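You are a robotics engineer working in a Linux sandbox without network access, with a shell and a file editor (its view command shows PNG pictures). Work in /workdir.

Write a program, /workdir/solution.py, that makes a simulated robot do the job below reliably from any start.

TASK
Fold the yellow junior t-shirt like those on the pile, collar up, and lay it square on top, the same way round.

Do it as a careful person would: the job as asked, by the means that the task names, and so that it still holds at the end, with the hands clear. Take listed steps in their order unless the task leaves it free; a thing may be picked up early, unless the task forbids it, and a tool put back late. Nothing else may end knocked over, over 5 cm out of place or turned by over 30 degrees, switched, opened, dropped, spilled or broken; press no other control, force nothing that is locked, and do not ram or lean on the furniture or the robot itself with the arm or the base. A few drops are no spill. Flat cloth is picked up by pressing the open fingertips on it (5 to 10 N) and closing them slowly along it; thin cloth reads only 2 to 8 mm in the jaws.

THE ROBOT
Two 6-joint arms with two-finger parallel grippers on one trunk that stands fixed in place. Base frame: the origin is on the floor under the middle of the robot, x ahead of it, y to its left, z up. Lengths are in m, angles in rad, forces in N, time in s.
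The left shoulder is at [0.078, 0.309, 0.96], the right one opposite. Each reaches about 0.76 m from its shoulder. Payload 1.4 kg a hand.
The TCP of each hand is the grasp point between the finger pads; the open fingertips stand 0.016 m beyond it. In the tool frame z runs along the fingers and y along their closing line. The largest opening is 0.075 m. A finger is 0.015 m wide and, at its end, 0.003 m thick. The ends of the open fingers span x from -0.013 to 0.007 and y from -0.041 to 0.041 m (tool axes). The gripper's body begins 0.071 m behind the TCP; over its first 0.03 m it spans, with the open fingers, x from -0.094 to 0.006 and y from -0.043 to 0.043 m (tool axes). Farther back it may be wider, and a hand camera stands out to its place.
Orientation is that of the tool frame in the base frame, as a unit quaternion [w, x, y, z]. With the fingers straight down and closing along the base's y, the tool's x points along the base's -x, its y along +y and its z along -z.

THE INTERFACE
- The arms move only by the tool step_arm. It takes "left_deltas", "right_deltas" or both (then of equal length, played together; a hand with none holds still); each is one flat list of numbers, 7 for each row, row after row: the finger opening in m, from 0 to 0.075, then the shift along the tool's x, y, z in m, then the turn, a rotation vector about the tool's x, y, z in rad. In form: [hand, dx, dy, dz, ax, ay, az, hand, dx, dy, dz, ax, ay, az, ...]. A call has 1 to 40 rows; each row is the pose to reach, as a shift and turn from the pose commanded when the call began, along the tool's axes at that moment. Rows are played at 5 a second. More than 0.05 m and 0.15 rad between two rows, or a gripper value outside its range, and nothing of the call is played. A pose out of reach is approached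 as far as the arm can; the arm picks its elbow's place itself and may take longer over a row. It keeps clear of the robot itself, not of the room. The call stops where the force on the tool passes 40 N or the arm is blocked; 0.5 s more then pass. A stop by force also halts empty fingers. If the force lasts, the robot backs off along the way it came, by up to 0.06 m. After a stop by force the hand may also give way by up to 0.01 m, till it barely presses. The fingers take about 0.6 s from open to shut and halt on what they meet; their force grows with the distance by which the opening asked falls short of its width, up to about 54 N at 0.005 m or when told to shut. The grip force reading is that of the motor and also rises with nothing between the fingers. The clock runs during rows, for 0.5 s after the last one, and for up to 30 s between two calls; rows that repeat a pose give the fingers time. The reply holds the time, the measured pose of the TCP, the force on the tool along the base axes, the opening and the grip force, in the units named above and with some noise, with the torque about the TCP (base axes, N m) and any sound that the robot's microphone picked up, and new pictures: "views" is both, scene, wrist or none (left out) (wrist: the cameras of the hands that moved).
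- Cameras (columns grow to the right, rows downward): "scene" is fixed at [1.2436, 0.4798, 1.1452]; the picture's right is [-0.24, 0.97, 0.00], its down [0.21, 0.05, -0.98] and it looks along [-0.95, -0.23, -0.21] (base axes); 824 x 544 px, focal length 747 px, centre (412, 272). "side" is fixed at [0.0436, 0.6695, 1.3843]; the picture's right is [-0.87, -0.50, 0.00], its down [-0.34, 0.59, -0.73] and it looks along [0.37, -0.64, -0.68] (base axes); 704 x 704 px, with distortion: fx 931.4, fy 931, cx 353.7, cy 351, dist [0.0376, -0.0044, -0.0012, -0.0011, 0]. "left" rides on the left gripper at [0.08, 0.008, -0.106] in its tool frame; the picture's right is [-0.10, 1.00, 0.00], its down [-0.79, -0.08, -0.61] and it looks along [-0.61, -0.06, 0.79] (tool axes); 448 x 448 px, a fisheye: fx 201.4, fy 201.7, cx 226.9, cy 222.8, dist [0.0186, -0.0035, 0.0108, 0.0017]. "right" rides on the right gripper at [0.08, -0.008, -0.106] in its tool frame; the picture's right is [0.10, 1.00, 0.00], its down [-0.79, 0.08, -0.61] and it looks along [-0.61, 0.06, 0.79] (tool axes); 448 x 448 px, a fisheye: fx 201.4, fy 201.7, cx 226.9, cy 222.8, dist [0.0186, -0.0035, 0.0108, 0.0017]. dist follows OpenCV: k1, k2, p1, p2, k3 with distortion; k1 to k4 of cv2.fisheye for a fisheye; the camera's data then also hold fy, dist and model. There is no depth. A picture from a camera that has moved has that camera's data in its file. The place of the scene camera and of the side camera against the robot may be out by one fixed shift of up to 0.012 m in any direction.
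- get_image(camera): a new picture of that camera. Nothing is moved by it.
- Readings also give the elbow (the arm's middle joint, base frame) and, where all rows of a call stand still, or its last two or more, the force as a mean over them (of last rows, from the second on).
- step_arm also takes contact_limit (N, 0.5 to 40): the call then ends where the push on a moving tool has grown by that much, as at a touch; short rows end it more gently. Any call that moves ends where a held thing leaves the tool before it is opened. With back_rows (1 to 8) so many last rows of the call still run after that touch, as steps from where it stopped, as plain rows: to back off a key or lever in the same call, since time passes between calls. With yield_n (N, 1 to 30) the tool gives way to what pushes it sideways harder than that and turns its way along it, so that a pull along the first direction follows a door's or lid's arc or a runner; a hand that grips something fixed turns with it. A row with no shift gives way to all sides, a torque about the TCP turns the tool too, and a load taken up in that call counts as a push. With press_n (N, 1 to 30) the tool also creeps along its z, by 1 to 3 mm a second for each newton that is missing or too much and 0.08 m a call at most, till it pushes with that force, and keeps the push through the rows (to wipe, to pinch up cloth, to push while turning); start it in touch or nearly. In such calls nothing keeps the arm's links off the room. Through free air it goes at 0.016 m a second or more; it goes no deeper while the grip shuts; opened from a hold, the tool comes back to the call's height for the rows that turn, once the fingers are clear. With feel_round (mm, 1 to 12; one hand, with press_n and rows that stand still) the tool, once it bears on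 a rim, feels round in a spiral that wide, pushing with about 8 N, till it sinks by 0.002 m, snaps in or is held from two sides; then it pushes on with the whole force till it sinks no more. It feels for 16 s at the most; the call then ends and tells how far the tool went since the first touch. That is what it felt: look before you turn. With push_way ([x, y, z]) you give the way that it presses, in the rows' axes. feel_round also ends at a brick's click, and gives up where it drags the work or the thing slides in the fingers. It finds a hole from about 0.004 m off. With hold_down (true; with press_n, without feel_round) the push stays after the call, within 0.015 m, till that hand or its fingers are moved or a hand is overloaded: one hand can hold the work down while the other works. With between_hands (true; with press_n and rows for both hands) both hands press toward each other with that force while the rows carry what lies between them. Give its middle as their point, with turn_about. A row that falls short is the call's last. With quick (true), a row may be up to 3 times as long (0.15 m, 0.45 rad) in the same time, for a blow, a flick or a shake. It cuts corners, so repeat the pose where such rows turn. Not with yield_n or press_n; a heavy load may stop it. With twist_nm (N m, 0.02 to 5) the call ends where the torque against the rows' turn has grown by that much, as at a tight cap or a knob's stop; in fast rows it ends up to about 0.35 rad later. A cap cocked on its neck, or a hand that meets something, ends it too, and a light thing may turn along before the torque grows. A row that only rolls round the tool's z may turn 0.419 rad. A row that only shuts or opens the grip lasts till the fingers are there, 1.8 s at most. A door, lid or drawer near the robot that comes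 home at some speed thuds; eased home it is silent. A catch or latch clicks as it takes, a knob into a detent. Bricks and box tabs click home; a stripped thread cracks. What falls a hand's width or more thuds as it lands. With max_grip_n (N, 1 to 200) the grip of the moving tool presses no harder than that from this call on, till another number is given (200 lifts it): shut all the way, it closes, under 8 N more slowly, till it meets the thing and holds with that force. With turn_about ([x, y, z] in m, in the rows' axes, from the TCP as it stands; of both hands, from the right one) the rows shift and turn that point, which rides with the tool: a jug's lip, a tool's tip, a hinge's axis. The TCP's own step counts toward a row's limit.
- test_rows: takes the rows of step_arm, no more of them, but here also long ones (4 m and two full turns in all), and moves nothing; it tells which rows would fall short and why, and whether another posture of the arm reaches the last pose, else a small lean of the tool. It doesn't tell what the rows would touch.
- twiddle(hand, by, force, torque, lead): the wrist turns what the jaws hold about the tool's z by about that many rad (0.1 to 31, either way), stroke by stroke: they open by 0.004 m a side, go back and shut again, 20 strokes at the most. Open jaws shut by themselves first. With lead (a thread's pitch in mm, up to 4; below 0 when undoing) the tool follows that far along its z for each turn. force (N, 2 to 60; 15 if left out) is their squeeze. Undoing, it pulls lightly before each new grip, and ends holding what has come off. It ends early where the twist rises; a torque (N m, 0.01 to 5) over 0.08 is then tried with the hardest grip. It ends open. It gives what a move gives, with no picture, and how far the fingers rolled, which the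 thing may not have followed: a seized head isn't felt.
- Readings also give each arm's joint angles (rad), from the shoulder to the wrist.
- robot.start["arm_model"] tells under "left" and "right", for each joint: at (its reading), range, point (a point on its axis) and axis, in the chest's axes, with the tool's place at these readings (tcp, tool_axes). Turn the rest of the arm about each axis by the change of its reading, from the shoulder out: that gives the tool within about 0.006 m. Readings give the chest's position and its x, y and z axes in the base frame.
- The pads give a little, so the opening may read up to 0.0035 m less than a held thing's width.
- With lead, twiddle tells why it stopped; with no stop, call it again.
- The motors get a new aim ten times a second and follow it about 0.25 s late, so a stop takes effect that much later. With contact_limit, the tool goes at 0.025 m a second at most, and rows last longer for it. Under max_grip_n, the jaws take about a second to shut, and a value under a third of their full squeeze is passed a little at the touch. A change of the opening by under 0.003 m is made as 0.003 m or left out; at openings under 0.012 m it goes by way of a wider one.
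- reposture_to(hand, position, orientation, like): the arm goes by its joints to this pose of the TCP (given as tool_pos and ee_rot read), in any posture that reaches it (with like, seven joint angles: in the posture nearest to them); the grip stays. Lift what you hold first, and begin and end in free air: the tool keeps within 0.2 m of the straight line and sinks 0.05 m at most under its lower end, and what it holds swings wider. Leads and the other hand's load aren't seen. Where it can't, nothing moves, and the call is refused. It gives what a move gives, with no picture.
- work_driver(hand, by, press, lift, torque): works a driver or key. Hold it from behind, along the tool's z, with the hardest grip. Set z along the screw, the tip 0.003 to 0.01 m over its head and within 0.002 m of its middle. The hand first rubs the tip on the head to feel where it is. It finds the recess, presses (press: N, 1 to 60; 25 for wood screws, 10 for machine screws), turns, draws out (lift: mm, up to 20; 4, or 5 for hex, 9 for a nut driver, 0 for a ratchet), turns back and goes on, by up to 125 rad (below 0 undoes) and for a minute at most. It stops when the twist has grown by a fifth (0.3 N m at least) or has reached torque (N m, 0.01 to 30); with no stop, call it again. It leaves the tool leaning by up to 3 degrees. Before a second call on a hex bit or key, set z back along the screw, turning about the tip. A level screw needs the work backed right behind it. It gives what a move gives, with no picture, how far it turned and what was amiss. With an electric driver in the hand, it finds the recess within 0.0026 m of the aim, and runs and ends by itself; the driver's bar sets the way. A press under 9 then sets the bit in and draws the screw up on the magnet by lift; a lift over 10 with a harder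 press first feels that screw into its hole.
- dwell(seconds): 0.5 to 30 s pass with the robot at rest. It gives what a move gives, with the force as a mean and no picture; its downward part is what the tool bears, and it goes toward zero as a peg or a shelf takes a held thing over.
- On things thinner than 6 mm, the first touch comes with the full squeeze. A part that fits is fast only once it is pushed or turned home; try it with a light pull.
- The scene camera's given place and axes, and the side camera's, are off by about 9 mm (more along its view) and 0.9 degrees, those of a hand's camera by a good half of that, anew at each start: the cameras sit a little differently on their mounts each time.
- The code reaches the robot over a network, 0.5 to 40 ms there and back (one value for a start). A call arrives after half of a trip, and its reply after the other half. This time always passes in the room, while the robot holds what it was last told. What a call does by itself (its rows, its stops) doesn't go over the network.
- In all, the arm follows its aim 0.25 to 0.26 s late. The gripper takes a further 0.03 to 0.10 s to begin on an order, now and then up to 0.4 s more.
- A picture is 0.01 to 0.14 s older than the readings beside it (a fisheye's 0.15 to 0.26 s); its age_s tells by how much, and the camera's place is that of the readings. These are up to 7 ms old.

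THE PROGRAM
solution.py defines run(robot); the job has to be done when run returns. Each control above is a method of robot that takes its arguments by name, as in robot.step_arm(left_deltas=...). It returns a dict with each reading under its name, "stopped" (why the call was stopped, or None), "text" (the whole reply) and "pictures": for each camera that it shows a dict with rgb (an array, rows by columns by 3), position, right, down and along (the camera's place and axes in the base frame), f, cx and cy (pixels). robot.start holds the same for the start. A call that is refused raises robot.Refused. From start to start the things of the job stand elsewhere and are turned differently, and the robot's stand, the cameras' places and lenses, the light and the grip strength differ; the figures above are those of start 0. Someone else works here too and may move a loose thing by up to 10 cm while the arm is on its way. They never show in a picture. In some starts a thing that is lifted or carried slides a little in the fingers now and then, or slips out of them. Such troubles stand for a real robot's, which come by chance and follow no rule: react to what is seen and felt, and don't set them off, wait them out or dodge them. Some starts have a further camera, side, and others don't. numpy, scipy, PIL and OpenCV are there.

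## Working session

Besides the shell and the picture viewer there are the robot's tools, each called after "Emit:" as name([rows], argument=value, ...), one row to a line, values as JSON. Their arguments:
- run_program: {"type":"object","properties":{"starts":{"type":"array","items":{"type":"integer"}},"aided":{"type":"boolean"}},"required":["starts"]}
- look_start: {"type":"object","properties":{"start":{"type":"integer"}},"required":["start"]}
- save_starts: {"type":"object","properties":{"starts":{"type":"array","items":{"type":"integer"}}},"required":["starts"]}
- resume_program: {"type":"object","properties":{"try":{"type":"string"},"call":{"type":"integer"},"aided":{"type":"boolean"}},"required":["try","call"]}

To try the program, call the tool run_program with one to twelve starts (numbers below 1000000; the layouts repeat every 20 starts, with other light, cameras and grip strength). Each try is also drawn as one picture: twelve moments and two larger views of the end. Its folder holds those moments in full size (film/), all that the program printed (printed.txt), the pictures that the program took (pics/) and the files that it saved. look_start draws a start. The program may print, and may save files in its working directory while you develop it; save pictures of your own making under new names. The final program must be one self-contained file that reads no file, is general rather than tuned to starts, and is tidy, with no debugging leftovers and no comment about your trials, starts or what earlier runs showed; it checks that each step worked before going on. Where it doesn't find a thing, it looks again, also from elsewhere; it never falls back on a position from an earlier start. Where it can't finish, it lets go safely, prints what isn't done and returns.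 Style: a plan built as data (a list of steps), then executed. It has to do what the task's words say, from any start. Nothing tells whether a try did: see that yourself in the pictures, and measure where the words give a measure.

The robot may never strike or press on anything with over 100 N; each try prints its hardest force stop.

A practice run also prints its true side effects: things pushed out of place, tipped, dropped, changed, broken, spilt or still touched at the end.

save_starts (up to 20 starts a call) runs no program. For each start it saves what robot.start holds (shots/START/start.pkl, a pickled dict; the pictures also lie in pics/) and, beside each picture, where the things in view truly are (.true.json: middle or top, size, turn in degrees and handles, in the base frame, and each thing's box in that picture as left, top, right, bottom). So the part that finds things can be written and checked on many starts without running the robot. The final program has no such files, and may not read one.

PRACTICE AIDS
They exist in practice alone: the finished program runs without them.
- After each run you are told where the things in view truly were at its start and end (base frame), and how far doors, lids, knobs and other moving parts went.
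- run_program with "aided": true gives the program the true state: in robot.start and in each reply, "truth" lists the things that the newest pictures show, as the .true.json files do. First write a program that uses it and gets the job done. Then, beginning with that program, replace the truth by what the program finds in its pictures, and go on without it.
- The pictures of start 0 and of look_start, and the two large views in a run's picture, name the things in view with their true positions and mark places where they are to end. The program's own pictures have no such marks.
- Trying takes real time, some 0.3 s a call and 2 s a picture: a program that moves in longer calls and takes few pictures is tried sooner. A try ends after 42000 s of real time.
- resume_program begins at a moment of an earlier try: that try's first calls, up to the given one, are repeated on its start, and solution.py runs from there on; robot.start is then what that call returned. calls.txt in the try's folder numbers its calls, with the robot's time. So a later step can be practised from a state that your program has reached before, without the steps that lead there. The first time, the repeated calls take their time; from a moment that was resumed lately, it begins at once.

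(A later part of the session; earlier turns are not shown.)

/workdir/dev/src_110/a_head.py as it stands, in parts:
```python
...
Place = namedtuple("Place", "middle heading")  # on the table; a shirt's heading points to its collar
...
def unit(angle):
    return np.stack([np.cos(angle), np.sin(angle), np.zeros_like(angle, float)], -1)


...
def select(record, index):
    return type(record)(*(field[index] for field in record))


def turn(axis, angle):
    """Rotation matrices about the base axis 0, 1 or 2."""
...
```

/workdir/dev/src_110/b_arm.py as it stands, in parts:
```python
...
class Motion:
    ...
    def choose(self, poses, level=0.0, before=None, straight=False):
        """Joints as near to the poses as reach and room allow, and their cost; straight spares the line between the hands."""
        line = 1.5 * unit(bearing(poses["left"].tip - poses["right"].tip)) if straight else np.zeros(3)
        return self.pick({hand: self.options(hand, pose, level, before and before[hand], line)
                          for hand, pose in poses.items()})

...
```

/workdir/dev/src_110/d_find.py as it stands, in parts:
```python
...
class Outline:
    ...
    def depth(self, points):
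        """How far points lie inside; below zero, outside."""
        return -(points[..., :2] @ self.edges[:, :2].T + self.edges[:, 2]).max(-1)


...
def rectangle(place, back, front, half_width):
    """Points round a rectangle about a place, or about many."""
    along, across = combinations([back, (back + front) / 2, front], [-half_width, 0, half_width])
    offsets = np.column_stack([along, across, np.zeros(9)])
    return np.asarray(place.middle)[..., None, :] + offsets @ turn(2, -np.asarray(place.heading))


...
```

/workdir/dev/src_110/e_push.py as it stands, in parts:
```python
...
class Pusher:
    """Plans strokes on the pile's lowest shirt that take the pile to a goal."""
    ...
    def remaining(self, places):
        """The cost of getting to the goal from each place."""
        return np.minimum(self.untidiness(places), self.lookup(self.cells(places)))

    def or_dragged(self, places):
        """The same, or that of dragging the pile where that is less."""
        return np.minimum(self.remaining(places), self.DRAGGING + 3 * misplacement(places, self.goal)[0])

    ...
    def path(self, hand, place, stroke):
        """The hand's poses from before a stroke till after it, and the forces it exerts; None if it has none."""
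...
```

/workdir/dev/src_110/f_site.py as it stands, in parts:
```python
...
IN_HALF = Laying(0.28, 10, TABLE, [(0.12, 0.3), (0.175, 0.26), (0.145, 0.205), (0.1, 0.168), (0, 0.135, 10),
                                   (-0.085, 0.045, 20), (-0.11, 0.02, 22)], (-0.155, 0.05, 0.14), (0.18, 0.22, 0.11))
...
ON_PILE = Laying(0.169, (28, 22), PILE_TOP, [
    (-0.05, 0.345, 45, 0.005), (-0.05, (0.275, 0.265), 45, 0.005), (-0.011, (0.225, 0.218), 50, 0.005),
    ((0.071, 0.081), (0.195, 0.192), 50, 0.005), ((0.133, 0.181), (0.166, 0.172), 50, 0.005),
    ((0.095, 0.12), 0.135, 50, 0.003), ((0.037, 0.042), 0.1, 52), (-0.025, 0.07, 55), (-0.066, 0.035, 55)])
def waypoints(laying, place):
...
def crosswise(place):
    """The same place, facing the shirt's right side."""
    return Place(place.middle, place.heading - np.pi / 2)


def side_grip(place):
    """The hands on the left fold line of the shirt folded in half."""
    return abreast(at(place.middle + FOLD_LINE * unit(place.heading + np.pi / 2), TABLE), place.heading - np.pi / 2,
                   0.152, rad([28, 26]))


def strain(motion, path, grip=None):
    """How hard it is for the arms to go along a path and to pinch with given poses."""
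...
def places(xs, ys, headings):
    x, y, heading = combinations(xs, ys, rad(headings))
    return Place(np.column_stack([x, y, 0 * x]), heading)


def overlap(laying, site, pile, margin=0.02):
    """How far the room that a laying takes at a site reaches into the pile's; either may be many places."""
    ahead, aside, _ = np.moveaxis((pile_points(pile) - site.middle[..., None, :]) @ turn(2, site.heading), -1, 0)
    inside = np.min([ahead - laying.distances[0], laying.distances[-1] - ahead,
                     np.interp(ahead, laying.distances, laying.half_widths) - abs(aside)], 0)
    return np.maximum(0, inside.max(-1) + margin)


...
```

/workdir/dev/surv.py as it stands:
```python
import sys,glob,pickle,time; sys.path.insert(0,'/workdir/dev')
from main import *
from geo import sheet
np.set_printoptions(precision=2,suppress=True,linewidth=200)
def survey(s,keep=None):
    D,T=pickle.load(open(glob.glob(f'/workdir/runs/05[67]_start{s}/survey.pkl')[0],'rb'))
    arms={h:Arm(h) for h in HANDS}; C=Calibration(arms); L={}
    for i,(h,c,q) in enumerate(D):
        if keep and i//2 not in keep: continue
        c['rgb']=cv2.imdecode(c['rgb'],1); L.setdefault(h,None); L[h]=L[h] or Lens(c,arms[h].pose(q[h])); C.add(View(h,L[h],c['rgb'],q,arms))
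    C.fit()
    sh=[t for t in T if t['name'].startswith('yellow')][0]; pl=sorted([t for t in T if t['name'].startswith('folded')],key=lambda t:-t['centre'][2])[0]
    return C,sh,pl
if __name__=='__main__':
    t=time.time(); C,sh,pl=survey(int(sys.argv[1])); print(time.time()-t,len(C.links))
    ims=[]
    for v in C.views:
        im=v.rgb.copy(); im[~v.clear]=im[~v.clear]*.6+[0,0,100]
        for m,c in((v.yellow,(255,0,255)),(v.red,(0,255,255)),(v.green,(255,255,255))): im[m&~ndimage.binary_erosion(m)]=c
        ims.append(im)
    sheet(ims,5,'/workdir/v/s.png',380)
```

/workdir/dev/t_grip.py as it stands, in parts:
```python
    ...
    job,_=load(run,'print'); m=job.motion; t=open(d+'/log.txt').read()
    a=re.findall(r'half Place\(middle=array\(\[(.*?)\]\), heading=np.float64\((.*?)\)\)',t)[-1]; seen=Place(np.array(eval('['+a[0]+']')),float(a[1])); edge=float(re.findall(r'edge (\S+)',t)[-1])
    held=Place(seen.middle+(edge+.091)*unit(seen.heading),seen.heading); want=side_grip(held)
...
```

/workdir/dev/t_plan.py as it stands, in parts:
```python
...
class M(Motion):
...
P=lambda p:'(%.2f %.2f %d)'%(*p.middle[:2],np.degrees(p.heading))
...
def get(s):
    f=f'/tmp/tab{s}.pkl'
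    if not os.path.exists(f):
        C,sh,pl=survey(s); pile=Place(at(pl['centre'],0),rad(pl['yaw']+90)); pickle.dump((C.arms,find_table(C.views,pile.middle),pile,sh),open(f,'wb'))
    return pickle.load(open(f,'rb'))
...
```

View /workdir/v/s108.png

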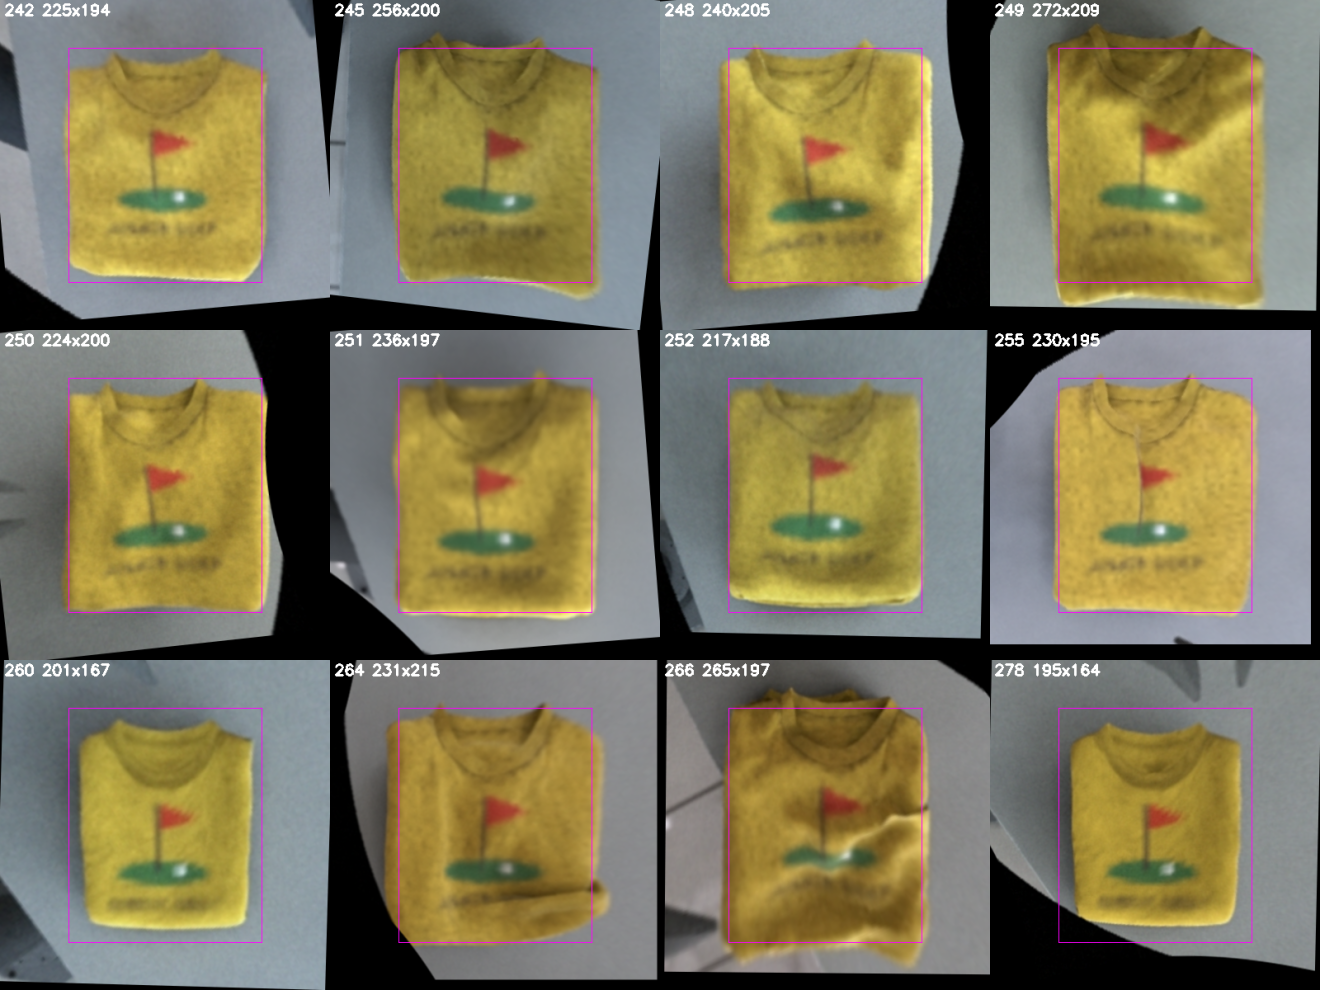

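View /workdir/v/s109.png

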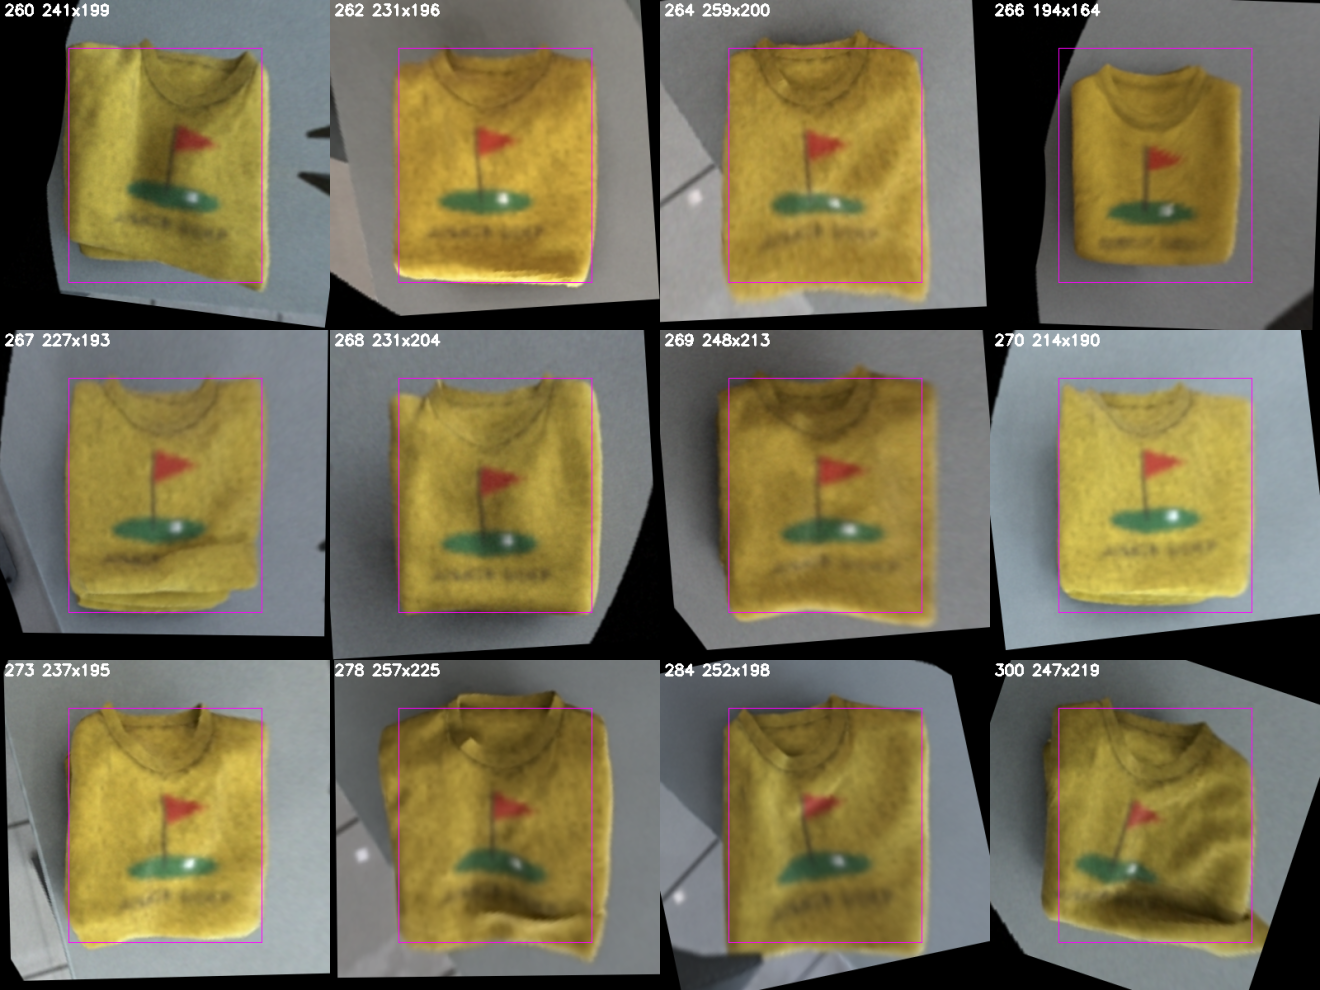

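View /workdir/v/s110.png

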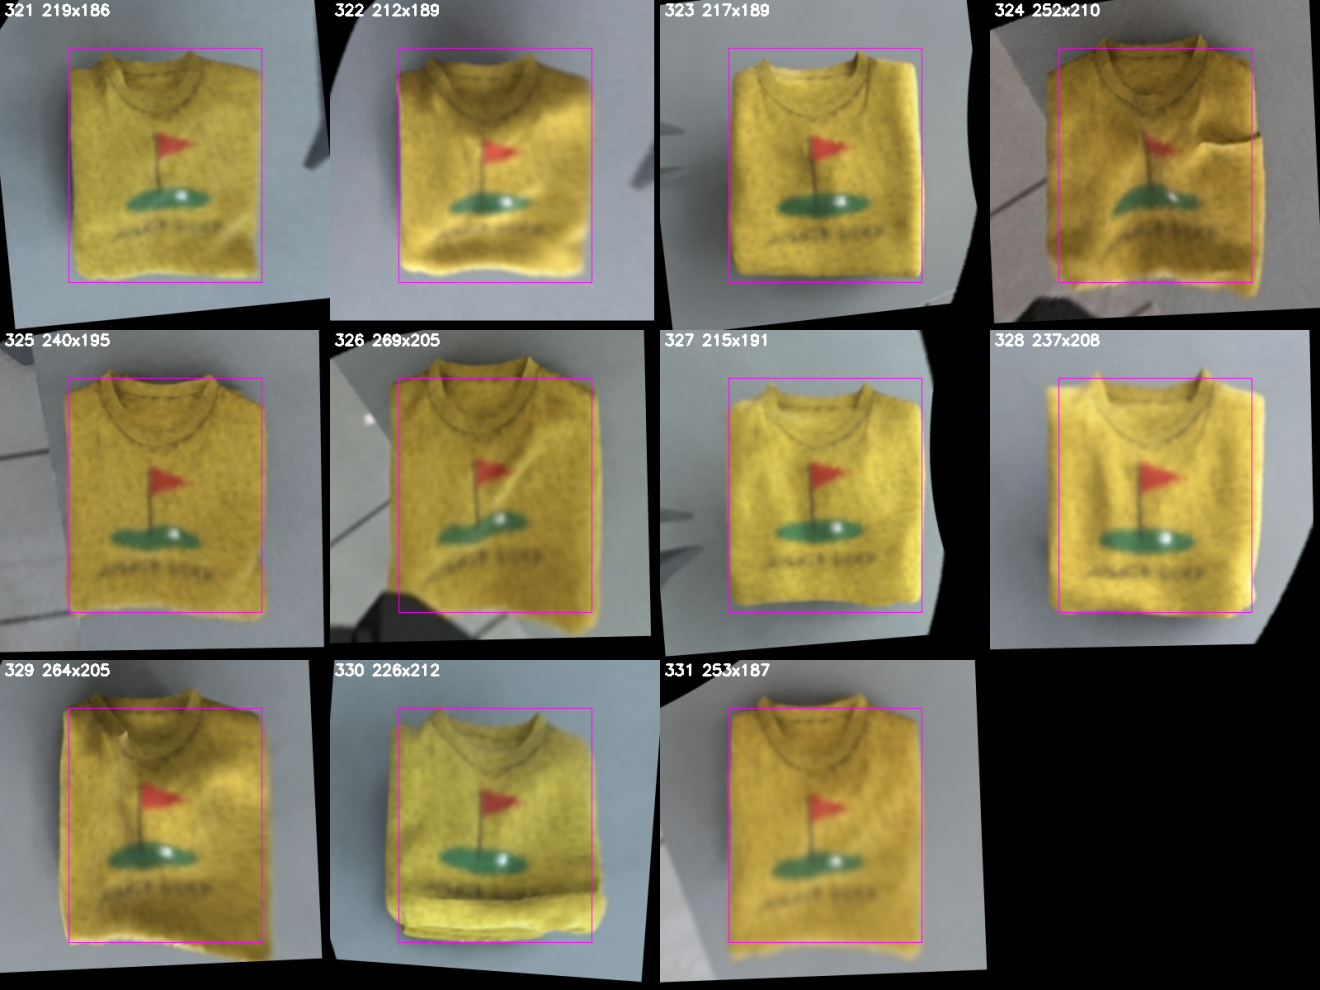

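```bash
cd /workdir/runs; for d in 107_* 108_* 109_*; do echo -n "$d "; grep -a "final" $d/log.txt | tail -1 | sed 's/.*top /top /' | cut -c1-12 | tr '\n' ' '; grep -a "took" $d/log.txt | tail -1 | cut -c1-60 | tr '\n' ' '; grep -a "edge " $d/log.txt | tail -1| tr '\n' ' '; grep -a "CK hang" $d/log.txt | tail -1 | cut -c1-30| tr '\n' ' '; grep -a "CK laid" $d/log.txt | head -1 | cut -c1-30; done; cat ../dev/hang2.py; cat ../dev/film2.py
```

```text
107_start240 top 0.831 (0    took [0.0061, 0.007]    edge -0.108 == CK hang9 call 306 t=601.6 == CK laid call 312 t=622.0
107_start241 top 0.832 (0    took [0.0062, 0.0062]    edge -0.121 == CK hang8 call 119 t=296.1 == CK laid call 125 t=322.0
107_start243 top 0.83 (0.    took [0.0061, 0.0068]    edge -0.117 == CK hang8 call 123 t=280.8 == CK laid call 129 t=300.6
107_start244 top 0.839 (0    took [0.0065, 0.0072]    edge -0.129 == CK hang8 call 149 t=316.3 == CK laid call 156 t=340.1
107_start246 top 0.842 (0    took [0.0065, 0.0062]    edge -0.121 == CK hang8 call 170 t=367.1 == CK laid call 176 t=384.0
107_start247 top 0.834 (0    took [0.0065, 0.006]    edge -0.126 == CK hang8 call 149 t=320.7 == CK laid call 155 t=341.6
107_start253 top 0.832 (0    took [0.0082, 0.0062]    edge -0.121 == CK hang8 call 135 t=307.4 == CK laid call 141 t=332.2
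107_start254 top 0.832 (0    took [0.0067, 0.0061]    edge -0.122 == CK hang8 call 195 t=418.9 == CK laid call 201 t=438.0
107_start256 top 0.839 (0    took [0.0068, 0.0061]    edge -0.120 == CK hang8 call 117 t=288.3 == CK laid call 123 t=310.2
107_start258 top 0.834 (0    took [0.0066, 0.0066]    edge -0.122 == CK hang8 call 108 t=297.9 == CK laid call 114 t=314.1
107_start259 top 0.839 (0    took [0.0066, 0.0065]    edge -0.120 == CK hang8 call 119 t=299.4 == CK laid call 125 t=324.2
107_start280 top 0.829 (0    took [0.0069, 0.0065]    edge -0.101 == CK hang10 call 307 t=618.2 == CK laid call 313 t=640.6
108_start242 top 0.831 (0    took [0.007, 0.0064]    edge -0.127 aside -0.007 == CK hang8 call 124 t=302.9 == CK laid call 130 t=324.3
108_start245 top 0.836 (0    took [0.0061, 0.0068]    edge -0.122 aside -0.006 == CK hang8 call 120 t=309.8 == CK laid call 126 t=331.3
108_start248 top 0.835 (0    took [0.0065, 0.0065]    edge -0.122 aside -0.009 == CK hang8 call 147 t=328.0 == CK laid call 153 t=348.0
108_start249 top 0.832 (0    took [0.0056, 0.0063]    edge -0.130 aside -0.004 == CK hang8 call 119 t=299.9 == CK laid call 128 t=324.2
108_start250 top 0.832 (0    took [0.0069, 0.0063]    edge -0.120 aside -0.007 == CK hang8 call 118 t=296.5 == CK laid call 124 t=318.1
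108_start251 top 0.832 (0    took [0.0061, 0.0061]    edge -0.121 aside -0.005 == CK hang8 call 144 t=324.2 == CK laid call 150 t=342.8
108_start252 top 0.834 (0    took [0.006, 0.0062]    edge -0.121 aside -0.004 == CK hang8 call 119 t=290.0 == CK laid call 125 t=313.4
108_start255 top 0.834 (0    took [0.0063, 0.0062]    edge -0.123 aside -0.006 == CK hang8 call 103 t=276.1 == CK laid call 109 t=297.2
108_start260 top 0.067 (0    took [0.0, 0.0067]    edge -0.038 aside -0.032 == CK hang7 call 232 t=442.7 108_start264 top 0.842 (0    took [0.0059, 0.007]    edge -0.122 aside -0.003 == CK hang8 call 166 t=346.5 == CK laid call 172 t=362.4
108_start266 top 0.845 (0    took [0.0057, 0.006]    edge -0.130 aside -0.005 == CK hang8 call 168 t=362.6 == CK laid call 174 t=379.0
108_start278 top 0.766 (0    took [0.0033, 0.0031] == CK hang4 call 37 t=120.1 109_start260 top 0.831 (0    took [0.005, 0.0059]    edge -0.111 aside 0.006 == CK hang9 call 276 t=565.7 == CK laid call 282 t=587.4
109_start262 top 0.837 (0    took [0.0052, 0.007]    edge -0.126 aside -0.007 == CK hang8 call 121 t=298.2 == CK laid call 127 t=319.6
109_start264 top 0.835 (0    took [0.006, 0.0068]    edge -0.131 aside -0.010 == CK hang8 call 159 t=351.1 == CK laid call 165 t=367.1
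109_start266 top 0.77 (0.    took [0.0029, 0.0033] == CK hang23 call 358 t=751.0 109_start267 top 0.835 (0    took [0.0061, 0.0072]    edge -0.117 aside -0.007 == CK hang8 call 134 t=306.9 == CK laid call 140 t=326.6
109_start268 top 0.831 (0    took [0.0062, 0.0066]    edge -0.113 aside -0.006 == CK hang8 call 131 t=305.8 == CK laid call 137 t=325.8
109_start269 top 0.832 (0    took [0.0065, 0.0061]    edge -0.129 aside -0.006 == CK hang8 call 104 t=267.2 == CK laid call 110 t=286.8
109_start270 top 0.832 (0    took [0.0068, 0.0055]    edge -0.119 aside -0.007 == CK hang8 call 119 t=293.4 == CK laid call 125 t=317.1
109_start273 top 0.83 (0.    took [0.0064, 0.0057]    edge -0.122 aside -0.005 == CK hang8 call 136 t=312.3 == CK laid call 142 t=331.9
109_start278 top 0.836 (0    took [0.0062, 0.0059]    edge -0.122 aside -0.004 == CK hang8 call 105 t=278.8 == CK laid call 111 t=295.4
109_start284 top 0.832 (0    took [0.0065, 0.0056]    edge -0.118 aside -0.008 == CK hang9 call 161 t=355.8 == CK laid call 167 t=376.9
109_start300 top 0.833 (0    took [0.0066, 0.0059]    edge -0.104 aside -0.033 == CK hang16 call 836 t=1413.8 == CK laid call 842 t=1439.3
#!/usr/bin/env python3
"""hang2.py size rundir..: scene + right pictures at last hang"""
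from devrun import *
from geo import sheet,Image
import json
ims=[]
for r in sys.argv[2:]:
    d='/workdir/runs/'+r
    cks=sorted(glob.glob(d+'/ck_hang*.pkl'),key=os.path.getmtime); job,_,n,_=pickle.load(open(cks[-1],'rb')); m=job.motion
    calls=[l for l in open(d+'/log.txt') if 'CK hang' in l or 'SETBACK' in l]
    idx=[i for i,l in enumerate(calls) if 'CK hang' in l][-1]
    f=sorted(glob.glob(d+'/pics/*scene.png'))[1:][idx]
    c=json.load(open(f[:-4]+'.json')); v=(m.pose('left').tip+m.pose('right').tip)/2-.11*UP-c['position']; z=v@c['along']; px=(c['cx']+c['f']*(v@c['right'])/z,c['cy']+c['f']*(v@c['down'])/z); n=int(c['f']*.42/z)
    im=cv2.resize(cv2.getRectSubPix(np.array(Image.open(f).convert('RGB')),(n,n),px),(400,400),interpolation=cv2.INTER_CUBIC)
    cv2.putText(im,d.split('start')[1],(5,18),0,.6,(255,0,0),2); ims.append(im)
    k=int(os.path.basename(f)[:3]); g=d+'/pics/%03d_right.png'%(k+1)
    ims.append(cv2.resize(np.array(Image.open(g).convert('RGB')),(400,400)) if os.path.exists(g) else np.zeros((400,400,3),'u1'))
sheet(ims,6,'/workdir/v/s.png',int(sys.argv[1]))
#!/usr/bin/env python3
"""film2.py size RUN..: right wrist film of a lay, top view and relief"""
from devrun import *
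from geo import sheet,Image
from laid import top,rel
ims=[]
for r in sys.argv[2:]:
  d=glob.glob(f'/workdir/runs/{int(r):03d}_start*')[0]; job,_=load(os.path.basename(d),'laid'); sh,pl=truth(job); V=sorted(job.calibration.views[-4:],key=lambda v:length(at(v.position-job.middle,0)))
  F=sorted(glob.glob(d+'/pics/*right.png'))[-10:-2]
  for k in (1,3,4,5): ims.append(cv2.resize(np.array(Image.open(F[k]).convert('RGB'))[40:330,158:448],(400,400),interpolation=cv2.INTER_CUBIC) if len(F)>5 else np.zeros((400,400,3),"u1"))
  im,px=top(V[0],pl,.825,.16); box=np.array([px(p) for p in pile_points(pl)[[0,2,8,6]]])
  cv2.polylines(im,[box],True,(255,0,255),1); cv2.putText(im,r,(5,18),0,.6,(255,255,255),2); ims.append(im)
  plot=Plot(pl.middle,.16,.002); plot.points=(plot.points-plot.middle)[::-1,::-1]@turn(2,pl.heading).T+plot.middle; H=relief(V,plot)-PILE_TOP
  im=cv2.resize(cv2.applyColorMap(np.clip((H+.016)/.07*255,0,255).astype('u1'),cv2.COLORMAP_TURBO)[...,::-1],(400,400),interpolation=cv2.INTER_NEAREST); cv2.polylines(im,[box],True,(255,255,255),1); ims.append(im)
  print(r,'mid',rel(sh['centre'],pl),'neck',rel(sh['neck'],pl),'corners',[rel(p,pl) for p in sh['corners']],'top',sh['top_z'])
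sheet(ims,6,'/workdir/v/s.png',int(sys.argv[1]))
```

```bash
cd /workdir/runs; for d in 107_start240 107_start280 108_start260 109_start260 109_start300; do echo "== $d"; grep -a -E "sites|   half|SETBACK|   flat|   edge" $d/log.txt | sed 's/Place(middle=array//g; s/heading=np.float64//g; s/np.float64//g' | cut -c1-230; done; echo; grep -a -h "   half" 10[789]_start2[4-7][1-9]/log.txt | sed 's/Place(middle=array//g; s/heading=np.float64//g; s/np.float64//g' | awk '{print $(NF-4),$(NF-3),$(NF-2),$(NF-1),$NF}' | cut -c1-140 | head -8
```

```text
== 107_start240
   sites ([0.545, 0.01 , 0.   ]), (0.7853981633974483)) ([0.4 , 0.32, 0.  ]), (1.5707963267948966)) ([0.38, 0.66, 0.  ]), (0.2617993877991494))
   flat ([0.553, 0.245, 0.   ]), (-0.2979738249781626)) [-0.151  0.169] 1.0 0.134832
   half ([0.54 , 0.015, 0.   ]), (0.9052085164685462)) -0.1198152264415184 0.11609999201302687 ((-0.12429986829940776), (0.11609999201302687)) 1.0
   edge -0.108
== 107_start280
   sites ([0.545, 0.01 , 0.   ]), (0.7853981633974483)) ([0.4 , 0.32, 0.  ]), (1.5707963267948966)) ([0.38, 0.66, 0.  ]), (0.2617993877991494))
>> SETBACK Setback('a hand got too little cloth')
   flat ([0.585, 0.241, 0.   ]), (-0.1783083029508217)) [-0.153  0.151] 1.0 0.12393599999999999
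   half ([0.538, 0.   , 0.   ]), (0.8307988175883998)) -0.10658624160166083 0.11246372016866255 ((-0.11174103725743835), (0.11246372016866255)) 1.0
   edge -0.101
== 108_start260
   sites ([ 0.545, -0.02 ,  0.   ]), (0.7853981633974483)) ([0.4, 0.3, 0. ]), (1.7453292519943295)) ([0.42, 0.58, 0.  ]), (0.2617993877991494))
>> SETBACK Setback('the pile is not where it should be')
   flat ([0.557, 0.19 , 0.   ]), (-0.06276308329160943)) [-0.151  0.165] 1.0 0.123208
   half ([ 0.532, -0.02 ,  0.   ]), (0.8438206422924037)) -0.08001688332906925 0.11849457170225444 ((-0.08326315727318931), (0.11849457170225444)) 1.0
   edge -0.069 aside -0.018
>> SETBACK Setback('a hand got too little cloth')
   half ([ 0.494, -0.028,  0.   ]), (0.9788059276668903)) -0.056125632081331325 0.12085584973356434 ((-0.07671775535691847), (0.12085584973356434)) 1.0
   edge -0.038 aside -0.032
>> SETBACK Setback('a hand got too little cloth')
>> SETBACK Setback('the loose shirt is not in sight')
>> SETBACK Setback('the loose shirt is not in sight')
== 109_start260
   sites ([0.56, 0.02, 0.  ]), (0.6108652381980153)) ([0.4 , 0.32, 0.  ]), (1.7453292519943295)) ([0.38, 0.64, 0.  ]), (0.2617993877991494))
   flat ([0.591, 0.274, 0.   ]), (-0.23891023686987076)) [-0.152  0.169] 1.0 0.132488
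   half ([0.558, 0.024, 0.   ]), (0.7266830898178491)) -0.12562716128688597 0.11472079450564322 ((-0.12630291473991648), (0.11472079450564322)) 1.0
   edge -0.111 aside 0.006
== 109_start300
   sites ([0.56, 0.02, 0.  ]), (0.6108652381980153)) ([0.4 , 0.32, 0.  ]), (1.7453292519943295)) ([0.64, 0.66, 0.  ]), (2.6179938779914944))
   flat ([0.583, 0.257, 0.   ]), (-0.2805091294548932)) [-0.149  0.171] 1.0 0.133692
   half ([0.558, 0.022, 0.   ]), (0.9121052586882408)) -0.1467411557836891 0.11951394454760558 ((-0.15432337532463664), (0.11951394454760558)) 0.9981111111111111
>> SETBACK Crumpled('the shirt is not folded in half')
   flat ([0.573, 0.227, 0.   ]), (-0.3287428885422459)) [-0.158  0.159] 1.0 0.132356
   half ([0.562, 0.017, 0.   ]), (0.843583444424408)) -0.14070229163858836 0.11299765659538628 ((-0.14585541548313907), (0.11299765659538628)) 1.0
   edge -0.104 aside -0.033

-0.1241561865051824 0.11015162329304695 ((-0.1268472683977572), (0.11015162329304695)) 1.0
-0.11816981923234973 0.10845721687985078 ((-0.11816981923234973), (0.10845721687985078)) 1.0
-0.1309466240145788 0.10883717554792885 ((-0.1309466240145788), (0.10883717554792885)) 1.0
-0.12352783065850031 0.10712051203859269 ((-0.12352783065850031), (0.10712051203859269)) 1.0
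-0.12749166738340795 0.10786390542193364 ((-0.12766874661386046), (0.10786390542193364)) 1.0
-0.12135865579250235 0.1117872287756063 ((-0.12603240782391073), (0.1117872287756063)) 1.0
-0.12374684445106393 0.11019248910063972 ((-0.12374684445106393), (0.11019248910063972)) 1.0
-0.12004483011828929 0.1098846430917916 ((-0.12030898197944769), (0.1098846430917916)) 1.0
```

```bash
cd /workdir/dev; cat stage.py | head -30; rm -f ../v/s.png; cat laid.py | head -30
```

```text
#!/usr/bin/env python3
"""stage.py half|flat size RUN [starts]: top view (collar up) of the last look at the half-folded / flat shirt in unaided runs"""
import sys,os,glob
from main import *
import geo
def view(f):
    c=geo.load(f); v=View.__new__(View); v.rgb=c['rgb']; v.position=np.array(c['position'])
    v.lens=Lens(c,Pose(np.zeros(3),np.eye(3))); v.axes=v.lens.mount.frame; v.clear=v.lens.clear>0; v.yellow,v.red,v.green=v.colours(); return v
ims=[]; what=sys.argv[1]; Z=.753 if what=='half' else .743; n=440; R=.23 if what=='half' else .3; K=int(os.environ.get('K',1))
for d in sorted(glob.glob(f'/workdir/runs/{int(sys.argv[3]):03d}_start*')):
    s=d.split('start')[1]
    if sys.argv[4:] and s not in sys.argv[4:]: continue
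    C=[]
    for f in sorted(glob.glob(d+'/pics/*_[lr]*.png'))[::-1]:
        k=int(os.path.basename(f)[:3])
        if C and k<C[0][4]-3: break
        v=view(f)
        for S in prints([v],Z,(.5,.1),.3):
            p=place_of([S],Z); a=np.linspace(R,-R,n); g=np.stack(np.meshgrid(a-(0 if what=='half' else .11),a,[0.],indexing='ij'),-1)[:,:,0]@turn(2,p.heading).T+at(p.middle,Z)
            Y=lambda x,y: v.sample(v.yellow,(at(p.middle,Z)+turn(2,p.heading)@[x,y,0])[None,None])[0,0]>.5
            N=lambda x,y: v.sample(v.clear&~v.yellow,(at(p.middle,Z)+turn(2,p.heading)@[x,y,0])[None,None])[0,0]>.5
            ok=Y(.04,.15) and Y(.04,-.15) and (N(-.2,0) if what=='half' else Y(-.25,0))
            if ok:
                clear=v.sample(v.clear,g)[60:-60,40:-40].mean(); C.append((length(at(v.position-p.middle,0))+3*(1-clear),f,v,g,k))
    for _,f,v,g,k in sorted(C,key=lambda c:c[0])[:K]:
        im=v.sample(v.rgb,g).astype('u1'); im=np.clip(im*(150/np.median(im[n//2-40:n//2+40,n//2-60:n//2+60,0])),0,255).astype('u1')
        cv2.putText(im,'%s %s'%(s,os.path.basename(f)[:5]),(5,18),0,.6,(255,255,255),2); ims.append(im)
geo.sheet(ims,4,'/workdir/v/s.png',int(sys.argv[2]))
#!/usr/bin/env python3
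"""laid.py MODE size rundirs: top views (collar up) of the half-folded (h), laid (l) state, raw pictures (r); prints sizes against the pile"""
from devrun import *
from geo import sheet
def top(v,place,z,R,n=400):
    a=np.linspace(R,-R,n); g=np.stack(np.meshgrid(a,a,[0.],indexing='ij'),-1)[:,:,0]@turn(2,place.heading).T+at(place.middle,z)
    return v.sample(v.rgb,g).astype('u1'),lambda p:tuple(((R-((np.array(p)[:3]-at(place.middle,0))@turn(2,place.heading))[1::-1])/(2*R)*(n-1)).astype(int).tolist())
def rel(p,pl): return np.round((np.array(p)-at(pl.middle,PILE_TOP))@turn(2,pl.heading)*1e3).astype(int).tolist()
if __name__=='__main__':
  ims=[]; mode=sys.argv[1]
  for run in sys.argv[3:]:
    if '_' not in run: runs=[os.path.basename(d) for d in sorted(glob.glob(f'/workdir/runs/{int(run):03d}_start*'))]
    else: runs=[run]
    for run in runs:
      for k in mode:
        try: job,_=load(run,{'h':'print','l':'laid','r':'laid','L':'laid','R':'laid'}[k])
        except IndexError: continue
        sh,pl=truth(job); V=job.calibration.views[-4:]; V=sorted(V,key=lambda v:length(at(v.position-job.middle,0)))
        if k in'rR':
            for v in (V if k=='R' else V[-1:]):
                c=v.pixels(at(pl.middle,.8)); ims.append(cv2.resize(cv2.getRectSubPix(v.rgb,(230,230),tuple(map(float,c))),(400,400),interpolation=cv2.INTER_CUBIC))
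            continue
        place=Place(job.middle,job.half_site.heading) if k=='h' else pl
        for v in V[:2 if k=='L' else 1]:
            im,px=top(v,place,.755 if k=='h' else .825,.25 if k=='h' else .16)
            if k!='h': cv2.polylines(im,[np.array([px(p) for p in pile_points(pl)[[0,2,8,6]]])],True,(255,0,255),1)
            for p,c in zip(list(sh['own_corners'])+[sh['neck']],[(0,0,0),(0,0,0),(255,0,0),(0,0,255),(255,255,255)]): cv2.circle(im,px(p),3,c,-1)
            for p in sh['corners']: cv2.circle(im,px(p),3,(0,255,255),1)
            cv2.putText(im,run.replace('_start','/'),(5,18),0,.6,(255,255,255),2); ims.append(im)
        if k in 'lL': print(run,'mid',rel(sh['centre'],pl),'size',sh.get('size'),'yaw',sh.get('yaw'),'corners',[rel(p,pl) for p in sh['corners']],'top',sh['top_z'])
```

```bash
cd /workdir/dev; cat > t_z7.py <<'E'
from t_plan import *
arms,T,pile,sh=get(0); m=M(arms); print('edges',T.edges.round(3).tolist(),P(pile),sh['centre'])
pu=Pusher(arms,T,pile,Pusher.LADEN); po=Pusher(arms,T,pile,Pusher.BARE,outward=True)
H=places(np.arange(0.435,0.61,0.025),np.arange(-0.1,0.16,0.02),[45,55])
lack=np.maximum(0,.005-T.depth(rectangle(H,-.125,0,.15)).min(1))
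print('A')
R=[]
for i in np.nonzero((lack<.09)&(lack>.0))[0]:
    s=select(H,i); path=waypoints(IN_HALF._replace(width=.315),s)[:1]+[waypoints(IN_HALF._replace(width=.3),s)[k] for k in (1,-1)]
    f=Place(s.middle+lack[i]*unit(s.heading),s.heading)
    R.append((strain(m,path,side_grip(f)),P(s),round(lack[i],3),P(f),[round(m.choose(p)[1],1) for p in path],round(m.choose(side_grip(f),level=12)[1],1)))
for r in sorted(R,key=lambda r:r[2]):
    if r[0]<6: print('%.2f'%r[0],*r[1:])
B=places(np.arange(0.36,0.5,0.02),np.arange(0.28,0.46,0.02),[80,90,100,110]); c=(po.or_dragged(B)+pu.remaining(B))/2
R=[]
for j in np.nonzero(c<4)[0]:
    b=select(B,j); mid,he=crosswise(b); path=waypoints(ON_PILE,Place(mid+turn(2,he)@[.006,-.016,0],he)); e=[m.choose(path[k],straight=True)[1] for k in(0,4,-1)]
    R.append((c[j]+sum(e),P(b),'out %.1f back %.1f'%(po.or_dragged(select(b,None))[0],pu.remaining(select(b,None))[0]),np.round(e,1),[round(float(overlap(IN_HALF,Place(np.array([*a,0.]),rad(45)),b,0)),3) for a in((.545,.01),(.58,.045),(.6,.02))]))
for r in sorted(R,key=lambda r:r[0])[:30]: print('%.2f'%r[0],*r[1:])
E
python3 t_z7.py
```

```text
edges [[-0.685, 0.729, -0.619], [0.729, 0.685, -1.075], [-0.729, -0.685, 0.322], [0.685, -0.729, -0.678]] (0.54 0.17 55) [0.365, 0.343, 0.77]
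A
3.17 (0.49 0.12 45) 0.021 (0.50 0.13 45) [np.float64(1.4), np.float64(3.1), np.float64(0.0)] 0.0
4.23 (0.46 0.14 45) 0.025 (0.48 0.16 45) [np.float64(1.4), np.float64(2.2), np.float64(0.1)] 0.0
5.69 (0.54 0.06 45) 0.025 (0.55 0.08 45) [np.float64(1.7), np.float64(6.9), np.float64(0.0)] 0.0
2.42 (0.51 0.08 45) 0.03 (0.53 0.10 45) [np.float64(1.5), np.float64(3.0), np.float64(0.0)] 0.0
3.21 (0.49 0.10 45) 0.034 (0.51 0.12 45) [np.float64(1.4), np.float64(2.0), np.float64(0.0)] 0.0
3.72 (0.46 0.12 45) 0.039 (0.49 0.15 45) [np.float64(1.3), np.float64(1.8), np.float64(0.1)] 0.0
2.37 (0.54 0.04 45) 0.039 (0.56 0.07 45) [np.float64(1.6), np.float64(4.0), np.float64(0.0)] 0.0
5.02 (0.43 0.14 45) 0.043 (0.47 0.17 45) [np.float64(1.1), np.float64(1.6), np.float64(0.2)] 0.1
2.08 (0.51 0.06 45) 0.043 (0.54 0.09 45) [np.float64(1.5), np.float64(2.2), np.float64(0.0)] 0.0
2.81 (0.49 0.08 45) 0.048 (0.52 0.11 45) [np.float64(1.3), np.float64(1.8), np.float64(0.0)] 0.0
3.63 (0.56 0.00 45) 0.048 (0.59 0.03 45) [np.float64(1.7), np.float64(5.8), np.float64(0.0)] 0.3
5.75 (0.46 0.14 55) 0.049 (0.49 0.18 55) [np.float64(1.6), np.float64(6.2), np.float64(0.1)] 0.0
3.27 (0.46 0.10 45) 0.053 (0.50 0.14 45) [np.float64(1.1), np.float64(1.6), np.float64(0.1)] 0.0
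5.99 (0.51 0.08 55) 0.053 (0.54 0.12 55) [np.float64(1.8), np.float64(8.0), np.float64(0.0)] 0.0
1.19 (0.54 0.02 45) 0.053 (0.57 0.06 45) [np.float64(1.5), np.float64(2.3), np.float64(0.0)] 0.1
4.46 (0.43 0.12 45) 0.057 (0.48 0.16 45) [np.float64(1.1), np.float64(1.4), np.float64(0.2)] 0.0
1.79 (0.51 0.04 45) 0.057 (0.55 0.08 45) [np.float64(1.3), np.float64(1.8), np.float64(0.0)] 0.0
3.19 (0.49 0.10 55) 0.058 (0.52 0.15 55) [np.float64(1.6), np.float64(4.9), np.float64(0.0)] 0.0
2.19 (0.46 0.12 55) 0.062 (0.50 0.17 55) [np.float64(1.4), np.float64(2.5), np.float64(0.1)] 0.0
2.44 (0.49 0.06 45) 0.062 (0.53 0.10 45) [np.float64(1.1), np.float64(1.6), np.float64(0.0)] 0.0
5.64 (0.54 0.04 55) 0.062 (0.57 0.09 55) [np.float64(1.8), np.float64(8.1), np.float64(0.0)] 0.0
1.03 (0.56 -0.02 45) 0.062 (0.60 0.02 45) [np.float64(1.7), np.float64(3.3), np.float64(0.0)] 0.4
3.35 (0.46 0.08 45) 0.066 (0.51 0.13 45) [np.float64(1.1), np.float64(1.4), np.float64(0.1)] 0.0
0.68 (0.54 0.00 45) 0.066 (0.58 0.05 45) [np.float64(1.5), np.float64(2.0), np.float64(0.0)] 0.1
3.45 (0.43 0.14 55) 0.067 (0.47 0.19 55) [np.float64(1.4), np.float64(2.1), np.float64(0.3)] 0.0
2.23 (0.51 0.06 55) 0.067 (0.55 0.11 55) [np.float64(1.6), np.float64(4.5), np.float64(0.0)] 0.0
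3.98 (0.43 0.10 45) 0.071 (0.49 0.15 45) [np.float64(1.0), np.float64(1.3), np.float64(0.2)] 0.0
1.41 (0.49 0.08 55) 0.071 (0.53 0.14 55) [np.float64(1.4), np.float64(2.3), np.float64(0.0)] 0.0
1.54 (0.51 0.02 45) 0.071 (0.56 0.07 45) [np.float64(1.3), np.float64(1.6), np.float64(0.0)] 0.0
5.81 (0.59 -0.06 45) 0.071 (0.64 -0.01 45) [np.float64(1.9), np.float64(6.4), np.float64(0.0)] 0.9
2.12 (0.49 0.04 45) 0.075 (0.54 0.09 45) [np.float64(1.1), np.float64(1.4), np.float64(0.0)] 0.0
1.45 (0.56 -0.04 45) 0.075 (0.61 0.01 45) [np.float64(1.5), np.float64(2.3), np.float64(0.0)] 0.6
1.89 (0.46 0.10 55) 0.076 (0.50 0.16 55) [np.float64(1.4), np.float64(1.9), np.float64(0.2)] 0.0
2.32 (0.54 0.02 55) 0.076 (0.58 0.08 55) [np.float64(1.7), np.float64(5.0), np.float64(0.0)] 0.0
2.99 (0.43 0.12 55) 0.08 (0.48 0.19 55) [np.float64(1.3), np.float64(1.8), np.float64(0.3)] 0.0
2.94 (0.46 0.06 45) 0.08 (0.52 0.12 45) [np.float64(1.0), np.float64(1.3), np.float64(0.1)] 0.0
0.87 (0.54 -0.02 45) 0.08 (0.59 0.04 45) [np.float64(1.3), np.float64(1.8), np.float64(0.0)] 0.3
0.66 (0.51 0.04 55) 0.081 (0.56 0.11 55) [np.float64(1.5), np.float64(2.3), np.float64(0.0)] 0.0
3.52 (0.43 0.08 45) 0.084 (0.49 0.14 45) [np.float64(0.8), np.float64(1.1), np.float64(0.2)] 0.0
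1.16 (0.49 0.06 55) 0.085 (0.53 0.13 55) [np.float64(1.4), np.float64(2.0), np.float64(0.0)] 0.0
0.85 (0.51 0.00 45) 0.085 (0.57 0.06 45) [np.float64(1.1), np.float64(1.6), np.float64(0.0)] 0.1
3.96 (0.56 -0.02 55) 0.085 (0.61 0.05 55) [np.float64(1.8), np.float64(6.4), np.float64(0.0)] 0.2
4.91 (0.59 -0.08 45) 0.085 (0.64 -0.02 45) [np.float64(1.8), np.float64(4.4), np.float64(0.0)] 1.3
1.82 (0.49 0.02 45) 0.089 (0.55 0.08 45) [np.float64(1.0), np.float64(1.3), np.float64(0.0)] 0.0
1.92 (0.56 -0.06 45) 0.089 (0.62 0.00 45) [np.float64(1.5), np.float64(2.1), np.float64(0.0)] 0.8
1.60 (0.46 0.08 55) 0.09 (0.51 0.15 55) [np.float64(1.3), np.float64(1.8), np.float64(0.2)] 0.0
0.23 (0.54 0.00 55) 0.09 (0.59 0.07 55) [np.float64(1.6), np.float64(2.4), np.float64(0.0)] 0.0
1.32 (0.42 0.28 90) out 1.1 back 1.0 [0.1 0.2 0. ] [0.042, 0.086, 0.055]
1.34 (0.40 0.28 90) out 1.1 back 1.1 [0.1 0.1 0. ] [0.045, 0.069, 0.038]
1.35 (0.44 0.28 90) out 1.0 back 0.9 [0.2 0.2 0. ] [0.037, 0.087, 0.063]
1.37 (0.40 0.28 100) out 1.1 back 1.2 [0.  0.1 0. ] [0.015, 0.074, 0.038]
1.38 (0.46 0.28 90) out 0.9 back 0.8 [0.2 0.4 0. ] [0.05, 0.073, 0.06]
1.41 (0.42 0.28 100) out 1.1 back 1.1 [0.  0.3 0. ] [0.032, 0.071, 0.034]
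1.54 (0.40 0.30 100) out 1.1 back 1.2 [0.1 0.3 0. ] [0.004, 0.042, 0.006]
1.54 (0.42 0.30 90) out 1.1 back 1.0 [0.2 0.2 0.1] [0.01, 0.071, 0.034]
1.59 (0.44 0.30 90) out 1.0 back 0.9 [0.2 0.4 0. ] [0.022, 0.067, 0.031]
1.59 (0.46 0.28 80) out 1.0 back 0.8 [0.4 0.2 0.1] [0.049, 0.098, 0.079]
1.61 (0.48 0.28 80) out 0.9 back 0.8 [0.4 0.3 0.1] [0.047, 0.084, 0.081]
1.61 (0.40 0.30 90) out 1.1 back 1.1 [0.2 0.2 0.1] [0.013, 0.058, 0.027]
1.67 (0.44 0.28 80) out 1.0 back 0.9 [0.4 0.1 0.2] [0.063, 0.094, 0.062]
1.70 (0.44 0.28 100) out 1.0 back 1.0 [0.1 0.6 0. ] [0.047, 0.061, 0.031]
1.72 (0.40 0.28 110) out 1.1 back 1.2 [0.  0.4 0.1] [0.028, 0.038, 0.002]
1.73 (0.42 0.28 80) out 1.0 back 1.0 [0.4 0.1 0.2] [0.068, 0.077, 0.046]
1.75 (0.38 0.28 90) out 1.1 back 1.3 [0.2 0.1 0.4] [0.048, 0.053, 0.021]
1.78 (0.38 0.28 100) out 1.1 back 1.3 [0.1 0.1 0.3] [0.016, 0.058, 0.027]
1.82 (0.42 0.30 100) out 1.1 back 1.1 [0.1 0.7 0. ] [0.019, 0.039, 0.003]
1.90 (0.50 0.28 80) out 0.8 back 0.7 [0.5 0.6 0.1] [0.044, 0.07, 0.066]
1.93 (0.40 0.32 90) out 1.1 back 1.2 [0.3 0.3 0.2] [0.0, 0.042, 0.006]
1.98 (0.42 0.32 90) out 1.1 back 1.0 [0.4 0.5 0.1] [0.0, 0.039, 0.003]
2.00 (0.38 0.30 90) out 1.1 back 1.3 [0.3 0.1 0.4] [0.016, 0.041, 0.01]
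2.00 (0.40 0.28 80) out 1.0 back 1.0 [0.5 0.  0.4] [0.069, 0.06, 0.029]
2.03 (0.46 0.30 80) out 1.0 back 0.8 [0.6 0.3 0.2] [0.03, 0.084, 0.055]
2.12 (0.38 0.30 100) out 1.1 back 1.3 [0.4 0.2 0.3] [0.0, 0.045, 0.009]
2.12 (0.44 0.30 80) out 1.0 back 0.9 [0.7 0.2 0.3] [0.033, 0.082, 0.051]
2.13 (0.42 0.30 80) out 1.0 back 1.0 [0.7 0.1 0.3] [0.037, 0.065, 0.034]
2.14 (0.40 0.32 100) out 1.1 back 1.2 [0.1 0.8 0. ] [0.0, 0.011, 0.0]
2.15 (0.48 0.28 90) out 0.8 back 0.8 [0.1 1.2 0. ] [0.047, 0.059, 0.055]
```

```bash
cd /workdir/runs; for d in 095_* 096_* 107_* 108_* 109_*; do awk -v d=$d '/^>> [a-z_]+$/{s=$2} /take cost/{c=$3} /took/{t=$0} /SETBACK/{print d, s, c, t, $0}' $d/log.txt | sed 's/>> SETBACK//; s/   took//' | cut -c1-170; done | grep -v -E "start(200|220|260|266|300|116) "; echo; for d in 097_* 110_*; do grep -H "Could not" $d/printed.txt | grep -v start320; done
```

```text
095_start106 fold_in_half 0.06  [0.0035, 0.0]  Setback('a hand got too little cloth')
095_start110 fetch_pile 0.00  [0.0033, 0.0033]  Setback('a move ended early (stopped in row 4 (left hand): the arm was blocked (hand on something outside); the commanded 
096_start203 fold_in_half 0.00  [0.0039, 0.0028]  Crumpled('the print does not show')
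096_start203 fold_in_half 0.21  [0.0031, 0.0022]  Crumpled('the print does not show')
096_start203 fold_in_half 0.04  [0.0028, 0.0022]  Crumpled('the print does not show')
096_start210 fetch_pile 0.00  [0.0019, 0.0032]  Setback('a move ended early (out of reach)')
107_start280 open_out 0.96  [0.0039, 0.0007]  Setback('a hand got too little cloth')
108_start278 room_to_fold 0.04  [0.0033, 0.0031]  Setback('the pile is not where it should be')
108_start278 room_to_fold 0.04  [0.0033, 0.0031]  Setback('the pile is not where it should be')
108_start278 room_to_fold 0.04  [0.0033, 0.0031]  Setback('the pile is not where it should be')
109_start284 fold_in_half 0.05  [0.0022, 0.0]  Setback('a hand got too little cloth')

110_start324/printed.txt:Could not fold the shirt in half: a hand got too little cloth
110_start324/printed.txt:Could not fold its sides under and lay it on the pile: a hand got too little cloth
```

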